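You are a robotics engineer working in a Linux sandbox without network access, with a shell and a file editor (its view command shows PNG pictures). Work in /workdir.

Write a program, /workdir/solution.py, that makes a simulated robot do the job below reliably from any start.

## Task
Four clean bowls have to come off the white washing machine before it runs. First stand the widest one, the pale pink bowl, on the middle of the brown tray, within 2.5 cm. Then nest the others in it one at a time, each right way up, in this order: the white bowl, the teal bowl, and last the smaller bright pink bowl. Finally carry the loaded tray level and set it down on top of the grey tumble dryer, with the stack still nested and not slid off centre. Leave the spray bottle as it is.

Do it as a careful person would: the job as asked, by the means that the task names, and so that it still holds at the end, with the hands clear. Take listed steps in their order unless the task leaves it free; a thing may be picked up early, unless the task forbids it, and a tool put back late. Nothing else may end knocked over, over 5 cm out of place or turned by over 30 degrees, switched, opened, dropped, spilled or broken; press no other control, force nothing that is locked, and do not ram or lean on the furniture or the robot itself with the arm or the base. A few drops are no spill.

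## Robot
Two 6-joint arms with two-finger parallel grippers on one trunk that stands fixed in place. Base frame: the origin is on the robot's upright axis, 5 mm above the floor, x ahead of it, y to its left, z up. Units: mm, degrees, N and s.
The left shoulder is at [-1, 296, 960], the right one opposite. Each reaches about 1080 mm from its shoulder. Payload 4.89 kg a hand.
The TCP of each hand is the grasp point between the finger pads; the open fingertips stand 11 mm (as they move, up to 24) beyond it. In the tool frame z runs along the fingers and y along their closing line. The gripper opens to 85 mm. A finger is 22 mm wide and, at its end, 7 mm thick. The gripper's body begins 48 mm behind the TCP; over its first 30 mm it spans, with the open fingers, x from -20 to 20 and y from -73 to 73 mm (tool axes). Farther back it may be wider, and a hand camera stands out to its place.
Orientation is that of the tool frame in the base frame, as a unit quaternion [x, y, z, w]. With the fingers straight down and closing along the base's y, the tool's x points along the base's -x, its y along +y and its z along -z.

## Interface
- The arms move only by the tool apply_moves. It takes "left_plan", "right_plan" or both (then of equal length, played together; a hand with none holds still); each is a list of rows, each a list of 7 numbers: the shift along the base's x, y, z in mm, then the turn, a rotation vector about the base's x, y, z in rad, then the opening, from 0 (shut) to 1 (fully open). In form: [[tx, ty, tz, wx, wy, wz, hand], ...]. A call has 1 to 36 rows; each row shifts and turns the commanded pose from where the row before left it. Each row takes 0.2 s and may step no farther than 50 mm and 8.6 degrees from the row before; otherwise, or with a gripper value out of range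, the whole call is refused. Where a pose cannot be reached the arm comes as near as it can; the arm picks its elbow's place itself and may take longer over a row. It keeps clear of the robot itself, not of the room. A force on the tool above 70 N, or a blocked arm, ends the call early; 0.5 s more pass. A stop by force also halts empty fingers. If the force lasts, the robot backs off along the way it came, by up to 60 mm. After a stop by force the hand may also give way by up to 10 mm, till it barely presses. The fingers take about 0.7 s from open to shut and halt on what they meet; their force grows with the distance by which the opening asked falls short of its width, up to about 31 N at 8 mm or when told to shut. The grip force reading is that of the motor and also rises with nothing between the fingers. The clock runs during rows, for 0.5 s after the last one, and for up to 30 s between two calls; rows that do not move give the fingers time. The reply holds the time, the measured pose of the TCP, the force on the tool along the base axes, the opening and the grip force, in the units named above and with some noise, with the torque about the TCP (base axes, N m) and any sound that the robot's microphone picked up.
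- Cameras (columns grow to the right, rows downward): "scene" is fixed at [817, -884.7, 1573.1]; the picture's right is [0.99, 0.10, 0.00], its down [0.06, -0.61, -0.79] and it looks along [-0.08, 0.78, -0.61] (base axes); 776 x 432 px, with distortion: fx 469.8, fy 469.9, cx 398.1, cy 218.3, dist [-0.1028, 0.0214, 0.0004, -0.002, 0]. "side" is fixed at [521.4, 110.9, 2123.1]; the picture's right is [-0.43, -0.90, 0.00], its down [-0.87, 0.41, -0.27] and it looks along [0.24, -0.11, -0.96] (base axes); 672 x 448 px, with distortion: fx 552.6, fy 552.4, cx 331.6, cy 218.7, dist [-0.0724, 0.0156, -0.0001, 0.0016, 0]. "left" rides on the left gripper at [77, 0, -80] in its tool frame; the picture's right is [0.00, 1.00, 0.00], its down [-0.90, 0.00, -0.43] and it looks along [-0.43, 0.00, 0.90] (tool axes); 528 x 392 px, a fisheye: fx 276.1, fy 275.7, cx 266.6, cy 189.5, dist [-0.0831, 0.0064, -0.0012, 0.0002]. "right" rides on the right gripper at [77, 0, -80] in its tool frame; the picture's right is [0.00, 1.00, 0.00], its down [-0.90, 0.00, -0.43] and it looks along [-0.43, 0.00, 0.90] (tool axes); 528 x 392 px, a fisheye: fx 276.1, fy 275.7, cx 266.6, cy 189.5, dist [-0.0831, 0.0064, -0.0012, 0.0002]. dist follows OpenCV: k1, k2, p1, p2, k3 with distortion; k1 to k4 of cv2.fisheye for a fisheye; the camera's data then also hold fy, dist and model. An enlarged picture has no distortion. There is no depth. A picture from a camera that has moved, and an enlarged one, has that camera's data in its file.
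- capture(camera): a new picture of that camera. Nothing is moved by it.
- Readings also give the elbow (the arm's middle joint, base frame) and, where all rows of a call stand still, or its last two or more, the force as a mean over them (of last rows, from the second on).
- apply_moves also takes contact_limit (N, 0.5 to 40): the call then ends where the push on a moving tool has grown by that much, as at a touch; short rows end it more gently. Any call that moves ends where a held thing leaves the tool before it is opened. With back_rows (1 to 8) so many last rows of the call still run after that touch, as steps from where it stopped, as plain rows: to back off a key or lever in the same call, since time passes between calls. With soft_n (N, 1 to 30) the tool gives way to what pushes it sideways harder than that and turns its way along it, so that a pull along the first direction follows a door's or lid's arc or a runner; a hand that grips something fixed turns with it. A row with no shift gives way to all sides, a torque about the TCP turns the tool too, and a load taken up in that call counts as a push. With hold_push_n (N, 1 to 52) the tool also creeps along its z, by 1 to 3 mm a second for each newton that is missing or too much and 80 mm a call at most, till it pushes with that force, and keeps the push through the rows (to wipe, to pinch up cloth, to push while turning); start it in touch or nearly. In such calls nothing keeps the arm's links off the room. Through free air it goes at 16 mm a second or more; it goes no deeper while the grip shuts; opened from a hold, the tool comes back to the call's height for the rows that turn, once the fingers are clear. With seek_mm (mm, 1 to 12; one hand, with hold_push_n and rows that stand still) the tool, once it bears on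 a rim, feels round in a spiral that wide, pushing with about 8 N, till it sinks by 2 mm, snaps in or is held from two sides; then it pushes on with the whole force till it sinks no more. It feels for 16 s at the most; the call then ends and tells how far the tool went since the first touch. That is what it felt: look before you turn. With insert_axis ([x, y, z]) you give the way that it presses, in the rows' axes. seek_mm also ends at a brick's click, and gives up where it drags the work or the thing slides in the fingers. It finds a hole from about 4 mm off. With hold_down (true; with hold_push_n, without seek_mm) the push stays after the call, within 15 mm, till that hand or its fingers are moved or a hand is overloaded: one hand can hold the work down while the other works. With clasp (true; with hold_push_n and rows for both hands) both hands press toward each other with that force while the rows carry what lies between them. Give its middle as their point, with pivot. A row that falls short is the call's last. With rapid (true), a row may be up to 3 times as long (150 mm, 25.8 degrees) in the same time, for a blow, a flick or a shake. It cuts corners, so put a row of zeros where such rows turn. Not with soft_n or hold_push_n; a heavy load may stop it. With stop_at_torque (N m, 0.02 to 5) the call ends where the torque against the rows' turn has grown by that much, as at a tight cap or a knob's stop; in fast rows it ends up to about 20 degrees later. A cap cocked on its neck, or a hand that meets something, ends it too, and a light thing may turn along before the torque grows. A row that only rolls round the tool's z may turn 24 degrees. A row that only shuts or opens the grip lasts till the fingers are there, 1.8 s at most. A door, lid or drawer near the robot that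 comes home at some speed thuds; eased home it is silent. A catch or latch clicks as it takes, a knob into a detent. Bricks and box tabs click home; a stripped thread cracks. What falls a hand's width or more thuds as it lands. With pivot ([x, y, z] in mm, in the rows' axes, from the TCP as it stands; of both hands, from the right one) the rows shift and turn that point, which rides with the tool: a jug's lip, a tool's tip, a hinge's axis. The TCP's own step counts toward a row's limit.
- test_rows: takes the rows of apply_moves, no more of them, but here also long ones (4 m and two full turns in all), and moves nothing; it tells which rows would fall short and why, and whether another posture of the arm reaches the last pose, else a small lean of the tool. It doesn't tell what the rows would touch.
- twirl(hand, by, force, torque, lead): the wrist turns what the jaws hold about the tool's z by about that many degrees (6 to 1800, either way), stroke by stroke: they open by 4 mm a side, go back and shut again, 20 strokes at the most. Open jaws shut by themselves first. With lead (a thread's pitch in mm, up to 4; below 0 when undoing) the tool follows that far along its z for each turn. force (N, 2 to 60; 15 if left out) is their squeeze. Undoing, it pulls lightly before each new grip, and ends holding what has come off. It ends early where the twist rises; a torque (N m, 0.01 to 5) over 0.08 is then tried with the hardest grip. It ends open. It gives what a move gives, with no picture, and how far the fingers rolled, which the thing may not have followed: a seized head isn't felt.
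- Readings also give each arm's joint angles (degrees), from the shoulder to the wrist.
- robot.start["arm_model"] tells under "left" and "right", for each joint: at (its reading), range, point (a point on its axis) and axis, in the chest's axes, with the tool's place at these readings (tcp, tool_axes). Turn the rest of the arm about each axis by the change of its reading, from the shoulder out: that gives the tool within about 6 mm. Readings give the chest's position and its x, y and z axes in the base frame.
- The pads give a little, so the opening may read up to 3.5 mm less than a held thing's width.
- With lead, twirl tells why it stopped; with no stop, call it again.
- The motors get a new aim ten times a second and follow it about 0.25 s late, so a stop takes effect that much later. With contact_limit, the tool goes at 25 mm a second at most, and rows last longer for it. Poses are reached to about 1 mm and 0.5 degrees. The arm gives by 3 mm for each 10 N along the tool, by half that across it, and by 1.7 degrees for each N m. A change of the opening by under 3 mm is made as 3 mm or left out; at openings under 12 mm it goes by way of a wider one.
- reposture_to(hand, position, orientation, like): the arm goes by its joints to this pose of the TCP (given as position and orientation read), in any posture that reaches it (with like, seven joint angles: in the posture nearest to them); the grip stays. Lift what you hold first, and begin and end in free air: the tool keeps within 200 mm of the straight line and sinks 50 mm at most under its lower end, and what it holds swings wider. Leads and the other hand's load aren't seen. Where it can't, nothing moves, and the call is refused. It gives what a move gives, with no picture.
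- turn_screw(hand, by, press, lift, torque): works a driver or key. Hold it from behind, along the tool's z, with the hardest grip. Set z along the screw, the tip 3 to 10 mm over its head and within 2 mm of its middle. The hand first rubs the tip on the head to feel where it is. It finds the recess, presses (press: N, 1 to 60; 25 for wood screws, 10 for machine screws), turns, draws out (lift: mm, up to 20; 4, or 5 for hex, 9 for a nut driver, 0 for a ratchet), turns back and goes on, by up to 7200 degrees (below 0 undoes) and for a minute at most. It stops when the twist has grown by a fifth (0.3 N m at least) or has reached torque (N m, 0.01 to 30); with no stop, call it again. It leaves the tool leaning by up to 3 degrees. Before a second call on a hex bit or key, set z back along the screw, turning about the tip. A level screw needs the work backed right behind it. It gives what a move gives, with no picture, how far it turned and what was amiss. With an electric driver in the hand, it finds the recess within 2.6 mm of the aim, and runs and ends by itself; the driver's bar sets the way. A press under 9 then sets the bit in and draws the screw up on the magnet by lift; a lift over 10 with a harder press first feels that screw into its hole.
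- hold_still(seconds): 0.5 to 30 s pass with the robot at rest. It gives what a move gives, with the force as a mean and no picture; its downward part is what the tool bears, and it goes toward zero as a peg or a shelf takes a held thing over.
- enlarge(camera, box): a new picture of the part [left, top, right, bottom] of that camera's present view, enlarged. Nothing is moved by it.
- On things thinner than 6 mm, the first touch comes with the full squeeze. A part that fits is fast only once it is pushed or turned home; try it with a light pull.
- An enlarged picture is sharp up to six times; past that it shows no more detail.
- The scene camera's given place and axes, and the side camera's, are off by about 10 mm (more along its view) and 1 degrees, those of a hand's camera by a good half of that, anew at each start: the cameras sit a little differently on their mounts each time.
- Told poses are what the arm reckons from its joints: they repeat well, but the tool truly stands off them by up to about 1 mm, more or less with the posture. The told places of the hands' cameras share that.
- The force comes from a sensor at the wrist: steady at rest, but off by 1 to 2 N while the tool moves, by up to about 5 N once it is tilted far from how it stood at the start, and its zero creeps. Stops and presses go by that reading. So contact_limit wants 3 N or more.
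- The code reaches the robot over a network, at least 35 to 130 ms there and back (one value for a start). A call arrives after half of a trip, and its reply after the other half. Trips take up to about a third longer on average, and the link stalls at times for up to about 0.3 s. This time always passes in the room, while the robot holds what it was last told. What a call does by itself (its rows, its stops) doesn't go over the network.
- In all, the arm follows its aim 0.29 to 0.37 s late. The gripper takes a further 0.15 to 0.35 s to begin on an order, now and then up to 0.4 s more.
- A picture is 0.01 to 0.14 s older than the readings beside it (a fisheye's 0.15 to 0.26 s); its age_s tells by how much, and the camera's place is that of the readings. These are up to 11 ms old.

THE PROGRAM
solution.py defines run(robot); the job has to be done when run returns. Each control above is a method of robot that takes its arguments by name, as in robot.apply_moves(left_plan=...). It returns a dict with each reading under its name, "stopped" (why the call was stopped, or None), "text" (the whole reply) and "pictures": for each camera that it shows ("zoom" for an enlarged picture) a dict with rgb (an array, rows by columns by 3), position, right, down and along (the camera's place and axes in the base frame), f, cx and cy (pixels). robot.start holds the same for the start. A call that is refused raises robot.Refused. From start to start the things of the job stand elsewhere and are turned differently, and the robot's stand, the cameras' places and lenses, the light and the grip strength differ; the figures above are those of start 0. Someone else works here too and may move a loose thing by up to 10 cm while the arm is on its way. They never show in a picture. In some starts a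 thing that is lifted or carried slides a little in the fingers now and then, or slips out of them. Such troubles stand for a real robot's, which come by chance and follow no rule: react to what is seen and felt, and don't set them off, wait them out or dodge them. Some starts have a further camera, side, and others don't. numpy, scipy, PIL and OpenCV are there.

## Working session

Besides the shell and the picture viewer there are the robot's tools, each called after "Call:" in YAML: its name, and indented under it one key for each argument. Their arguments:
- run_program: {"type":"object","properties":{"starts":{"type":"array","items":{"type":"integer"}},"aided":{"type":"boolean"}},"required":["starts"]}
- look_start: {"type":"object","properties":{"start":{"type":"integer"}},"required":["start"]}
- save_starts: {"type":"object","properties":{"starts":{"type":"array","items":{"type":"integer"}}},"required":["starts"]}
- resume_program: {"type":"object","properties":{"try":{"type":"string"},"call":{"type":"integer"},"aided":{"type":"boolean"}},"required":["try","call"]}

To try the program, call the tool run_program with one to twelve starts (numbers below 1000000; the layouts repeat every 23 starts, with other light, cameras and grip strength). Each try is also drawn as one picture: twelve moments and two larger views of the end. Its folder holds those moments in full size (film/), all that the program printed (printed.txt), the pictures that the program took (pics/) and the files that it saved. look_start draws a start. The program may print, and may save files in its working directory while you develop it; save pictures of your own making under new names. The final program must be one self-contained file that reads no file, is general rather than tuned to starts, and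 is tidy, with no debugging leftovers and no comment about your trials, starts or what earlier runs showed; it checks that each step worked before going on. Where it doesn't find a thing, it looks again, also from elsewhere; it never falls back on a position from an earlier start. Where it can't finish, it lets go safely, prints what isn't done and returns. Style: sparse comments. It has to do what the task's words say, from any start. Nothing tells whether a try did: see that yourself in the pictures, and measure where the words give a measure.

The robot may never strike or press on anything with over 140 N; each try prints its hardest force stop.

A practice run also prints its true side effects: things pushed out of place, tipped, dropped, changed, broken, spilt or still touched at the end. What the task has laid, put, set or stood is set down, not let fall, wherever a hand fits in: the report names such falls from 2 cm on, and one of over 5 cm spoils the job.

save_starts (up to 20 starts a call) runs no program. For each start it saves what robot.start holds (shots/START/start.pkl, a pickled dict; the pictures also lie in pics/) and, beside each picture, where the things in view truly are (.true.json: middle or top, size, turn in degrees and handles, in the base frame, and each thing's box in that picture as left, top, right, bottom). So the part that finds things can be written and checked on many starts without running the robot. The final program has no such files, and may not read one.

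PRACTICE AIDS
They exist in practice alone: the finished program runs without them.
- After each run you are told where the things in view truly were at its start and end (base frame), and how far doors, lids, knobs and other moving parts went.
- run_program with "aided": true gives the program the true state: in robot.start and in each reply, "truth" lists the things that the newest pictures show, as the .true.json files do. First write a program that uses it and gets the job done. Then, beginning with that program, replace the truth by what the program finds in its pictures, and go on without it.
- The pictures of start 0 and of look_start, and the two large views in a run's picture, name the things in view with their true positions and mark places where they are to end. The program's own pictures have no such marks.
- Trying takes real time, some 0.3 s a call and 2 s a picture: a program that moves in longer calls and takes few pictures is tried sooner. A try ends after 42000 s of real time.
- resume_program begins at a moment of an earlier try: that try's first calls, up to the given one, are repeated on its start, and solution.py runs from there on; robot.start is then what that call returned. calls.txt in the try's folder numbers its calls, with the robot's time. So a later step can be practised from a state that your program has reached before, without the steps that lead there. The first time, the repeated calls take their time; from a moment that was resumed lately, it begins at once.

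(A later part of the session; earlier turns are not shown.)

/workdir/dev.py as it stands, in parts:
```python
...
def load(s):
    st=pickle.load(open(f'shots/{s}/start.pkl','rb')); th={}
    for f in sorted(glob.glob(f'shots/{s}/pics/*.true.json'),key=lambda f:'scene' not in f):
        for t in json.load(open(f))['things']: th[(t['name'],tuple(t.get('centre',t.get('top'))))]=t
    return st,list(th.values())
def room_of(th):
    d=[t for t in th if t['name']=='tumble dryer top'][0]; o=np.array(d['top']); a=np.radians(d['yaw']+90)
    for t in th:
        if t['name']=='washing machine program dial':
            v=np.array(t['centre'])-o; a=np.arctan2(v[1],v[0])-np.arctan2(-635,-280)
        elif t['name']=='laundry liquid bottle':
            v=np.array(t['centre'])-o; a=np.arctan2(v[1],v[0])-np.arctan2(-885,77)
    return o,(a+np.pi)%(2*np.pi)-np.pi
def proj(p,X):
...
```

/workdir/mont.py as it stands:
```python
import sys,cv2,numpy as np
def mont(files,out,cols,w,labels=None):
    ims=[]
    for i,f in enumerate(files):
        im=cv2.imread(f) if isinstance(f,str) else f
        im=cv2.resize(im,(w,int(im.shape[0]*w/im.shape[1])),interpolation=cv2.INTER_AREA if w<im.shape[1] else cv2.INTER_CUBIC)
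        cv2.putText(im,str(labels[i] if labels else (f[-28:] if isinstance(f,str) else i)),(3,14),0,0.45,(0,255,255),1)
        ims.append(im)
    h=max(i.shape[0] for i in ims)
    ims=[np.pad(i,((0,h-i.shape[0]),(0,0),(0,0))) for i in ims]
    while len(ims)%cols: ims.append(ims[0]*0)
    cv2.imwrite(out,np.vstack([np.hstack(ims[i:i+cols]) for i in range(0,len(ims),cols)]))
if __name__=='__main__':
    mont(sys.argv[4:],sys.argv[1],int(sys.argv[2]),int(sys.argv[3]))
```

Call:
resume_program:
  try: "006_start0"
  call: 68
  aided: true

```text
start 0: the program ran to its end; ended at 163 s after 27 calls; force stops 0; side effects: none; picture: runs/009_start0/film.png
truly, at the start (base frame, mm): manicure bowl middle [947.0, -95.0, 873.0], turned -99.0 degrees; stone tray middle [784.0, -62.0, 856.0], turned -95.0 degrees; rinse bowl middle [1051.0, -322.0, 871.0], turned 88.0 degrees; mixing bowl middle [699.0, -349.0, 871.0], turned -155.0 degrees; mixing bowl middle [854.0, -406.0, 871.0], turned 175.0 degrees; tumble dryer top top [981.0, 406.0, 845.0], turned -95.0 degrees; laundry liquid bottle middle [981.0, -482.0, 1389.0], turned -95.0 degrees
truly, at the end (base frame, mm): manicure bowl middle [774.0, 99.0, 877.0], turned -97.0 degrees; stone tray middle [783.0, 97.0, 856.0], turned -95.0 degrees; rinse bowl middle [776.0, 97.0, 882.0], turned 88.0 degrees; mixing bowl middle [776.0, 97.0, 901.0], turned -159.0 degrees; mixing bowl middle [776.0, 97.0, 916.0], turned 174.0 degrees; tumble dryer top top [981.0, 406.0, 845.0], turned -95.0 degrees; washing machine soap drawer middle [754.0, -30.0, 765.0], slid to 0.0 (shut 0.0, open 200.0); washing machine program dial middle [647.0, -201.0, 772.0], turned to -0.0 degrees (shut 0.0, open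 315.0); tumble dryer program dial middle [684.0, 438.0, 772.0], turned to -0.0 degrees (shut 0.0, open 315.0); glass cleaner spray middle [1106.0, 512.0, 980.0], turned -95.0 degrees; tumble dryer water tank middle [782.0, 613.0, 764.0], slid to 0.0 (shut 0.0, open 200.0)
truly, parts that move: washing machine program dial turns from 0 (shut) to 315 (open) degrees: -0 at the start, -0 to -0 on the way, -0 at the end; washing machine soap drawer slides from 0 (shut) to 200 (open) mm: 0 at the start, 0 to 0 on the way, 0 at the end; washing machine power button slides from 0 (shut) to 2 (open) mm: -0 at the start, -0 to -0 on the way, -0 at the end; washing machine start button slides from 0 (shut) to 2 (open) mm: -0 at the start, -0 to -0 on the way, -0 at the end; tumble dryer program dial turns from 0 (shut) to 315 (open) degrees: -0 at the start, -0 to -0 on the way, -0 at the end; tumble dryer water tank slides from 0 (shut) to 200 (open) mm: 0 at the start, 0 to 0 on the way, 0 at the end
875.0], 'size': [260.0, 160.0, 22.0], 'yaw': -95.0, 'tilt': 0, 'foot_top_z': [864.0, 886.0]}, {'name': 'rinse bowl', 'centre': [777.0, -59.0, 900.0], 'size': [110.0, 107.0, 51.0], 'yaw': 89.0, 'tilt': 0, 'foot_top_z': [875.0, 926.0]}, {'name': 'mixing bowl', 'centre': [777.0, -59.0, 919.0], 'size': [110.0, 107.0, 51.0], 'yaw': -158.0, 'tilt': 0, 'foot_top_z': [893.0, 945.0]}, {'name': 'mixing bowl', 'centre': [777.0, -59.0, 935.0], 'size': [110.0, 107.0, 51.0], 'yaw': 175.0, 'tilt': 0, 'foot_top_z': [909.0, 961.0]}, {'name': 'tumble dryer top', 'top': [981.0, 406.0, 845.0], 'size': [580.0, 550.0], 'yaw': -95.0}, {'name': 'washing machine soap drawer', 'centre': [754.0, -30.0, 765.0], 'handles': [[650.0, -16.0, 746.0]], 'moves': 'slides', 'axis': [-1.0, 0.09, 0.0], 'now': 0.0, 'shut_open':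 [0.0, 200.0]}, {'name': 'washing machine program dial', 'centre': [647.0, -201.0, 772.0], 'handles': [[645.0, -201.0, 772.0]], 'moves': 'turns', 'axis': [1.0, -0.09, 0.0], 'pivot': [657.0, -202.0, 772.0], 'now': -0.0, 'shut_open': [0.0, 315.0]}, {'name': 'tumble dryer program dial', 'centre': [684.0, 438.0, 772.0], 'handles': [[682.0, 438.0, 772.0]], 'moves': 'turns', 'axis': [1.0, -0.09, 0.0], 'pivot': [694.0, 437.0, 772.0], 'now': -0.0, 'shut_open': [0.0, 315.0]}], 'pictures': {}}
stopped in row 14 (left hand): the held thing left the tool; the commanded pose is now the measured one
carry t 156.8 p [795.9, 224.0, 894.7] z [-0.    -0.004 -1.   ] F [0.1, -0.3, -0.1] T [0.05, 0.0, 0.0] w 0.0 g 24.7
carry t 156.8 p [772.9, -30.7, 895.7] z [ 0.  0. -1.] F [-0.6, -0.6, -4.6] T [-0.3, 0.02, 0.02] w 4.1 g 27.6
   carry tray [783.0, 97.0, 866.0] -95.0 4 [845.0, 887.0] bowl [774.0, 101.0, 887.0] 4
stopped in row 5 (left hand): the force on the tool changed by as much as was asked; the commanded pose now lies on the row's line, as far along as the tool got
down t 158.6 p [796.2, 223.8, 890.8] z [-0.    -0.004 -1.   ] F [-0.6, -0.3, 1.3] T [0.02, -0.05, 0.0] w 0.0 g 25.0
down t 158.6 p [772.8, -31.8, 888.3] z [ 0.     0.004 -1.   ] F [-0.5, -0.3, -4.0] T [-0.26, 0.03, -0.04] w 3.5 g 27.1
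   down tray [783.0, 96.0, 863.0] -95.0 3 [845.0, 880.0] bowl [774.0, 99.0, 884.0] 3
end t 163.2 p [795.8, 224.0, 951.2] z [-0.    -0.004 -1.   ] F [0.1, -0.1, -0.1] T [0.02, 0.0, -0.01] w 20.0 g 0.0
end t 163.2 p [772.9, -31.0, 949.9] z [ 0.002  0.004 -1.   ] F [-0.3, -0.7, -0.2] T [0.09, -0.06, 0.01] w 20.0 g 0.1
   end tray [783.0, 97.0, 856.0] -95.0 0 [845.0, 867.0] bowl [774.0, 99.0, 877.0] 0
```

```bash
cd /workdir; d=$(ls -d runs/* | tail -1); head -9 $d/printed.txt | cut -c1-600; python3 -c "
from dev import *
for s in range(0,32,3):
    st,_=load(s); print(st['chest position'],st['arm_model']['left']['point'][0],st['left_orientation'],st['right_orientation'],st['left_joint angles'],st['right_joint angles'])
"
```

```text
['stopped', 'text', 't', 'left_position', 'left_orientation', 'left_wrist_force', 'left_wrist_torque', 'left_width', 'left_grasp_force', 'left_joint angles', 'left_elbow', 'right_position', 'right_orientation', 'right_wrist_force', 'right_wrist_torque', 'right_width', 'right_grasp_force', 'right_joint angles', 'right_elbow', 'chest position', 'chest axes', '3.09 times; it has an f, cx and cy of its own', 'truth', 'pictures', 'arm_model']
at t 144.4 p [795.7, 65.7, 875.1] z [-0.    -0.008 -1.   ] F [-0.1, -0.3, 0.4] T [0.05, -0.02, 0.01] w 24.4 g 0.3
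at t 144.4 p [773.5, -189.0, 875.5] z [ 0.  0. -1.] F [-0.8, -0.3, -0.2] T [0.04, -0.13, 0.02] w 24.1 g 0.0
   at tray [784.0, -62.0, 856.0] -95.0 0 [845.0, 867.0] bowl [775.0, -59.0, 877.0] 0
grip t 147.2 p [795.7, 66.5, 875.0] z [ 0.  0. -1.] F [-0.8, 3.3, -0.1] T [0.03, -0.39, 0.01] w 2.9 g 25.8
grip t 147.2 p [773.4, -189.8, 875.5] z [-0.    -0.002 -1.   ] F [0.3, -2.8, -0.1] T [0.03, 0.31, -0.05] w 2.9 g 26.3
   grip tray [784.0, -62.0, 856.0] -95.0 0 [845.0, 867.0] bowl [775.0, -60.0, 877.0] 0
lift t 152.4 p [796.0, 66.1, 893.2] z [-0.    -0.002 -1.   ] F [0.2, 3.2, -3.1] T [0.12, -0.01, 0.0] w 2.9 g 26.1
lift t 152.4 p [773.7, -190.0, 894.4] z [ 0.002 -0.004 -1.   ] F [-1.0, -4.2, -3.6] T [0.03, -0.16, -0.07] w 2.9 g 26.4
[-0.1, 0.1, 960.1] [60.0, 420.0, 0.0] [0.0, 1.0, 0.0, 0.0] [0.0, 1.0, 0.0, 0.0] [26.3, 4.2, 0.0, 85.8, 90.0, 90.0, 26.3] [-14.2, 2.5, 0.0, 83.7, 86.2, 90.0, -14.2]
[0.0, 0.0, 960.0] [60.0, 420.0, 0.0] [0.0, 1.0, 0.0, 0.0] [0.0, 1.0, 0.0, 0.0] [14.0, 4.5, 0.0, 83.0, 87.4, 89.9, 13.9] [-11.5, -7.8, 0.0, 84.8, 77.0, 90.0, -11.5]
[0.1, -0.0, 959.9] [60.0, 420.0, 0.0] [0.0, 1.0, 0.0, 0.0] [-0.001, 1.0, 0.002, -0.001] [19.2, -3.1, 0.0, 82.6, 79.5, 90.0, 19.2] [7.5, -16.5, 0.0, 104.6, 88.0, 89.8, 7.4]
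[-0.1, -0.1, 959.8] [60.0, 420.0, 0.0] [0.0, 1.0, 0.0, 0.0] [0.0, 1.0, 0.0, 0.0] [21.1, -1.0, 0.0, 81.2, 80.2, 90.0, 21.2] [-2.3, -10.2, 0.0, 87.3, 77.1, 90.0, -2.3]
[0.1, 0.0, 960.1] [60.0, 420.0, 0.0] [0.0, 1.0, 0.0, 0.0] [0.0, 1.0, 0.0, 0.0] [17.7, 8.4, 0.0, 79.3, 87.7, 90.0, 17.7] [-21.1, 1.5, 0.0, 92.1, 93.6, 90.0, -21.1]
[-0.0, -0.0, 959.8] [60.0, 420.0, 0.0] [0.004, 1.0, 0.0, 0.003] [0.0, 1.0, 0.0, 0.0] [38.6, 5.7, 0.0, 71.5, 77.5, 90.2, 38.1] [-92.9, -14.2, 0.0, 103.5, 89.3, 90.0, -92.9]
[-0.0, -0.0, 960.1] [60.0, 420.0, 0.0] [0.0, 1.0, 0.0, 0.0] [0.0, 1.0, 0.0, 0.0] [-6.6, -14.6, 0.0, 95.7, 81.1, 90.0, -6.6] [18.5, -4.3, 0.0, 86.1, 81.9, 90.0, 18.5]
[0.1, -0.1, 960.1] [60.0, 420.0, 0.0] [0.001, 1.0, 0.0, 0.001] [0.0, 1.0, 0.0, 0.0] [9.6, 0.5, 0.0, 79.4, 79.9, 90.0, 9.5] [7.8, -1.9, 0.0, 89.5, 87.6, 90.0, 7.8]
[0.2, -0.0, 960.0] [60.0, 420.0, 0.0] [0.001, 1.0, 0.0, 0.0] [0.001, 1.0, 0.0, 0.0] [31.4, -3.4, 0.0, 82.2, 78.8, 90.0, 31.4] [-1.2, 1.9, 0.0, 89.5, 91.5, 90.0, -1.2]
[-0.0, 0.1, 960.0] [60.0, 420.0, 0.0] [0.0, 1.0, 0.0, 0.0] [0.0, 1.0, 0.0, 0.0] [22.3, 0.0, 0.0, 82.0, 82.0, 90.0, 22.3] [1.6, -8.0, 0.0, 96.1, 88.1, 90.0, 1.6]
[0.1, 0.1, 959.9] [60.0, 420.0, 0.0] [0.0, 1.0, 0.0, 0.0] [0.0, 1.0, 0.0, 0.0] [17.9, 8.6, 0.0, 80.6, 89.2, 90.0, 17.9] [-9.3, -3.3, 0.0, 84.6, 81.4, 90.0, -9.3]
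```

```bash
cd /workdir; cat > tmp/m.py <<'E'
import sys; sys.path.insert(0,'.')
from dev import *
from mont import mont
from scipy.spatial.transform import Rotation as Rot
ims=[pickle.load(open(f'runs/004_start0/{n}.pkl','rb'))['pictures']['right']['rgb'][...,::-1].copy() for n in('held0','held2','down3','after3')]
for s,h in((0,'right'),(5,'right')):
    st,_=load(s); p=st['pictures'][h]; R=Rot.from_quat(st[h+'_orientation']).as_matrix(); P=np.array(st[h+'_position'])
    im=(255*(p['rgb'][...,::-1]/255.)**0.6).astype(np.uint8); K=5
    im=cv2.resize(im,None,fx=K,fy=K,interpolation=cv2.INTER_CUBIC)
    for sg in(1,-1):
        for x in(-11,11):
            for y in(42.6,49.6):
                for z in(11,-26):
                    u=proj(p,P+R@[x,sg*y,z]); cv2.circle(im,tuple(np.round((u+.5)*K-.5).astype(int)),2,(0,255,0),-1)
    ims+= [im[225*K:325*K,90*K:225*K].copy(),im[225*K:325*K,315*K:450*K].copy()]
mont(ims,'tmp/a.png',4,480)
E
python3 tmp/m.py
```

```text
(no output)
```

View /workdir/tmp/a.png

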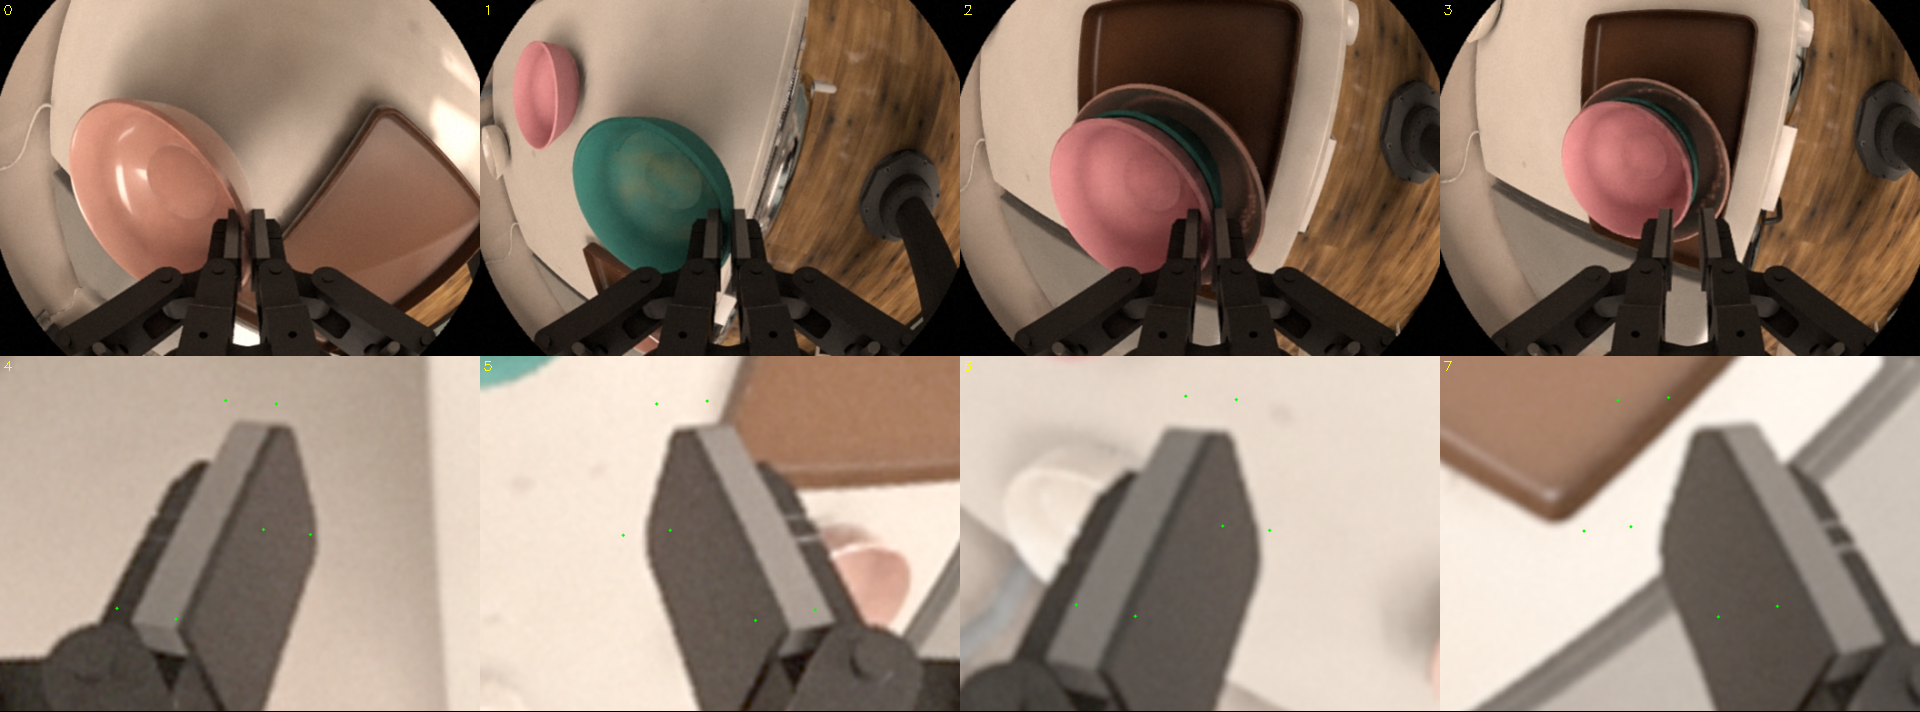

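```bash
cd /workdir; cat > tmp/m.py <<'E'
import sys; sys.path.insert(0,'.')
from dev import *
from mont import mont
from scipy.spatial.transform import Rotation as Rot
ims=[]
for s in range(12):
  for h in('left','right'):
    st,_=load(s); p=st['pictures'][h]; R=Rot.from_quat(st[h+'_orientation']).as_matrix(); P=np.array(st[h+'_position'])
    if s<6: print(s,h,np.round(R.T@(p['position']-P),1),np.round(R.T@p['along'],3),np.round(R.T@p['right'],3),p['f'],p['cx'],p['cy'],p['dist'])
    ims.append(p['rgb'][200:392,:,::-1].copy())
mont(ims[:12],'tmp/a.png',3,400)
E
python3 tmp/m.py
```

```text
0 left [ 77.4  -0.7 -80.1] [-0.428  0.     0.904] [ 0.001  1.    -0.   ] 276.1 266.6 189.5 [-0.0831  0.0064 -0.0012  0.0002]
0 right [ 77.7   0.4 -80.6] [-0.429  0.     0.903] [0. 1. 0.] 276.1 266.6 189.5 [-0.0831  0.0064 -0.0012  0.0002]
1 left [ 77.8  -0.8 -80.2] [-0.43   0.001  0.903] [-0.     1.    -0.001] 276.1 266.6 189.5 [-0.0831  0.0064 -0.0012  0.0002]
1 right [ 77.5   0.2 -80.8] [-0.429  0.     0.903] [-0.001  1.    -0.001] 276.1 266.6 189.5 [-0.0831  0.0064 -0.0012  0.0002]
2 left [ 73.7  -0.4 -72.1] [-0.428 -0.002  0.904] [-0.002  1.     0.002] 276.1 266.6 189.5 [-0.0831  0.0064 -0.0012  0.0002]
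2 right [ 77.1   0.2 -80.7] [-0.429 -0.002  0.903] [-0.002  1.     0.001] 276.1 266.6 189.5 [-0.0831  0.0064 -0.0012  0.0002]
3 left [ 77.4  -0.5 -80.3] [-0.431 -0.001  0.903] [-0.     1.     0.001] 276.1 266.6 189.5 [-0.0831  0.0064 -0.0012  0.0002]
3 right [ 77.3   0.6 -80.5] [-0.431 -0.     0.902] [0.    1.    0.001] 276.1 266.6 189.5 [-0.0831  0.0064 -0.0012  0.0002]
4 left [ 77.9  -0.7 -80.1] [-0.43  -0.     0.903] [-0.001  1.    -0.   ] 276.1 266.6 189.5 [-0.0831  0.0064 -0.0012  0.0002]
4 right [ 77.4   0.6 -80.4] [-0.429  0.001  0.903] [-0.     1.    -0.001] 276.1 266.6 189.5 [-0.0831  0.0064 -0.0012  0.0002]
5 left [ 77.6  -0.3 -80.2] [-0.432  0.001  0.902] [ 0.001  1.    -0.001] 276.1 266.6 189.5 [-0.0831  0.0064 -0.0012  0.0002]
5 right [ 77.4   0.1 -80.4] [-0.432  0.002  0.902] [ 0.002  1.    -0.001] 276.1 266.6 189.5 [-0.0831  0.0064 -0.0012  0.0002]
```

View /workdir/tmp/a.png

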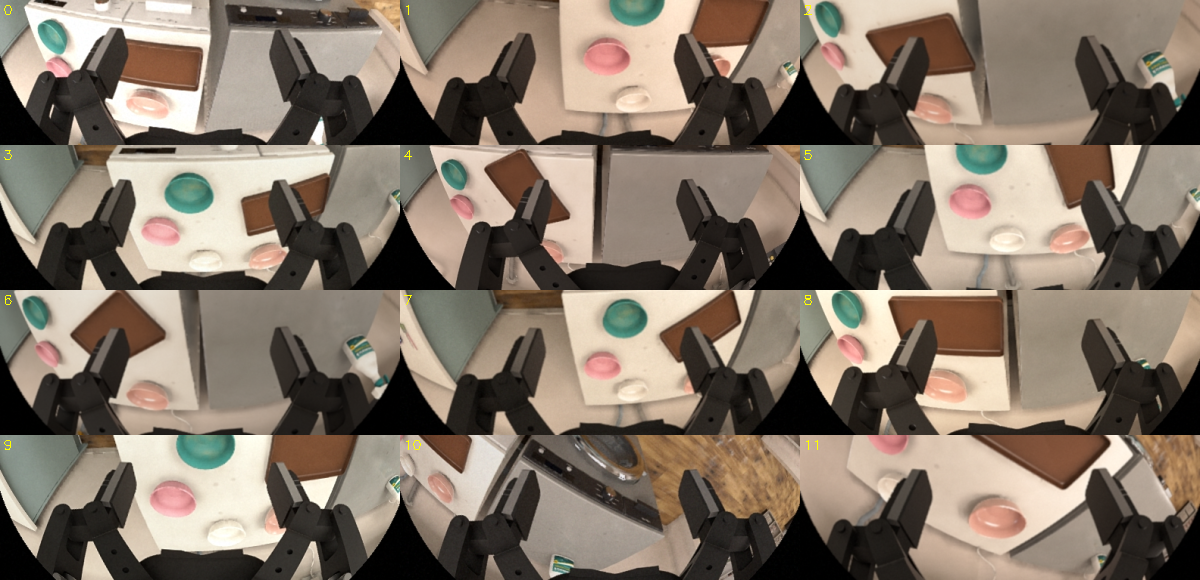

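```bash
cd /workdir; cat > tmp/m.py <<'E'
import sys; sys.path.insert(0,'.')
from dev import *
from collections import defaultdict
np.set_printoptions(precision=2,suppress=True,linewidth=150)
D=defaultdict(list); Wh=[]
rng=np.random.default_rng(0)
for s in range(32):
    st,th=load(s); o,a=room_of(th); f=np.array([np.cos(a),np.sin(a),0]); l=np.array([-f[1],f[0],0])
    b=[t for t in th if 'bowl' in t['name']]; tr=[t for t in th if 'tray' in t['name']][0]
    for c in('scene','side','right'):
        p=st['pictures'][c]; im=np.log(cv2.GaussianBlur(p['rgb'].astype(np.float32),(0,0),1)+10)
        def smp(X):
            uv=proj(p,X).astype(np.float32); v=cv2.remap(im,uv[None,:,0],uv[None,:,1],1)[0]; return v[v.max(1)>np.log(65)]
        def box(f0,f1,l0,l1): return o+rng.uniform(f0,f1,(400,1))*f+rng.uniform(l0,l1,(400,1))*l
        w=smp(box(-250,250,-910,-360)); w=np.median(w[w.mean(1)>np.median(w.mean(1))],0); Wh.append([w[0]-w[1],w[2]-w[1],w[1]])
        def add(n,X):
            v=smp(X)-w
            if len(v)>0.9*len(X):
                v=np.stack([v[:,0]-v[:,1],v[:,2]-v[:,1],v[:,1]],1); D[n].append(np.r_[np.median(v,0),np.median(abs(v-np.median(v,0)),0)*1.5])
        for n,t in zip(('pale','white','teal','pink'),b): add(n,np.array([*t['centre'][:2],t['foot_top_z'][1]])+np.c_[rng.uniform(-28,28,(200,2)),np.zeros(200)])
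        add('tray',np.array(tr['centre'])+np.c_[rng.uniform(-50,50,(200,2)),np.zeros(200)])
        add('dryer',box(-250,100,-270,100)); add('floor',box(-550,-450,-600,0)); add('shelf',box(20,80,-800,200)+[0,0,450])
print('white',np.percentile(Wh,[2,50,98],axis=0).T.ravel())
for n,v in D.items():
    v=np.array(v); print(n,len(v),*np.percentile(v[:,:3],[3,50,97],axis=0).T,'spread',np.median(v[:,3:],0))
# profile of the teal bowl
r=pickle.load(open('runs/003_start0/side1z.pkl','rb'))['pictures']['zoom']
c=np.array([699,-349,845.]); d=c-r['position']; d[2]=0; D_=np.linalg.norm(d); d/=D_; e=np.array([-d[1],d[0],0])
Z,U=np.meshgrid(np.arange(65,-15,-.25),np.arange(-80,80,.25),indexing='ij')
uv=proj(r,c+U[...,None]*e+Z[...,None]*[0,0,1]).astype(np.float32); im=cv2.remap(r['rgb'],uv[...,0],uv[...,1],1)
m=im[...,1].astype(int)>im[...,0]
for i in range(0,len(m),12):
    if m[i].sum()>8: w=m[i].sum()/8; print((Z[i,0],round(float(w/np.sqrt(1+(w/D_)**2)),1)),end=' ')
r=pickle.load(open('runs/003_start0/side2z.pkl','rb'))['pictures']['zoom']
c=np.array([947,-95,845.]); d=c-r['position']; d[2]=0; d/=np.linalg.norm(d); e=np.array([-d[1],d[0],0])
uv=proj(r,c+U[...,None]*e+Z[...,None]*[0,0,1]).astype(np.float32); im2=cv2.remap(r['rgb'],uv[...,0],uv[...,1],1)
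cv2.imwrite('tmp/a.png',np.hstack([im,im2])[...,::-1])
E
python3 tmp/m.py | sed 's/np.float64//g'
```

```text
white [-0.    0.08  0.14 -0.15 -0.1  -0.05  5.12  5.29  5.56]
pale 78 [0.17 0.23 0.26] [-0.06 -0.05 -0.03] [-0.4  -0.29 -0.2 ] spread [0.03 0.01 0.08]
white 91 [-0.04  0.01  0.17] [-0.12 -0.01  0.03] [-0.22  0.02  0.1 ] spread [0.01 0.01 0.07]
pink 94 [0.02 0.34 0.37] [0.01 0.1  0.1 ] [-0.63 -0.36 -0.26] spread [0.02 0.01 0.08]
tray 89 [0.2  0.3  0.41] [-0.3  -0.22 -0.11] [-1.07 -1.   -0.75] spread [0.01 0.01 0.03]
dryer 71 [-0.02 -0.01  0.01] [-0.    0.    0.01] [-0.5  -0.43 -0.31] spread [0.01 0.01 0.03]
teal 94 [-0.62 -0.48 -0.05] [-0.06 -0.04  0.  ] [-0.63 -0.47 -0.26] spread [0.11 0.02 0.08]
floor 54 [-0.    0.19  0.22] [-0.33 -0.26  0.02] [-0.96 -0.74 -0.6 ] spread [0.02 0.05 0.17]
shelf 43 [0.19 0.2  0.21] [-0.33 -0.32 -0.28] [-0.31 -0.27 -0.2 ] spread [0.02 0.01 0.05]
((50.0), 39.3) ((47.0), 54.4) ((44.0), 54.7) ((41.0), 54.0) ((38.0), 53.3) ((35.0), 52.7) ((32.0), 51.9) ((29.0), 51.2) ((26.0), 50.5) ((23.0), 49.8) ((20.0), 49.1) ((17.0), 48.0) ((14.0), 46.5) ((11.0), 44.3) ((8.0), 41.9) ((5.0), 38.4) ((2.0), 33.4) ((-1.0), 26.9) ((-4.0), 24.8) ((-7.0), 23.7) ((-10.0), 19.2) 
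```

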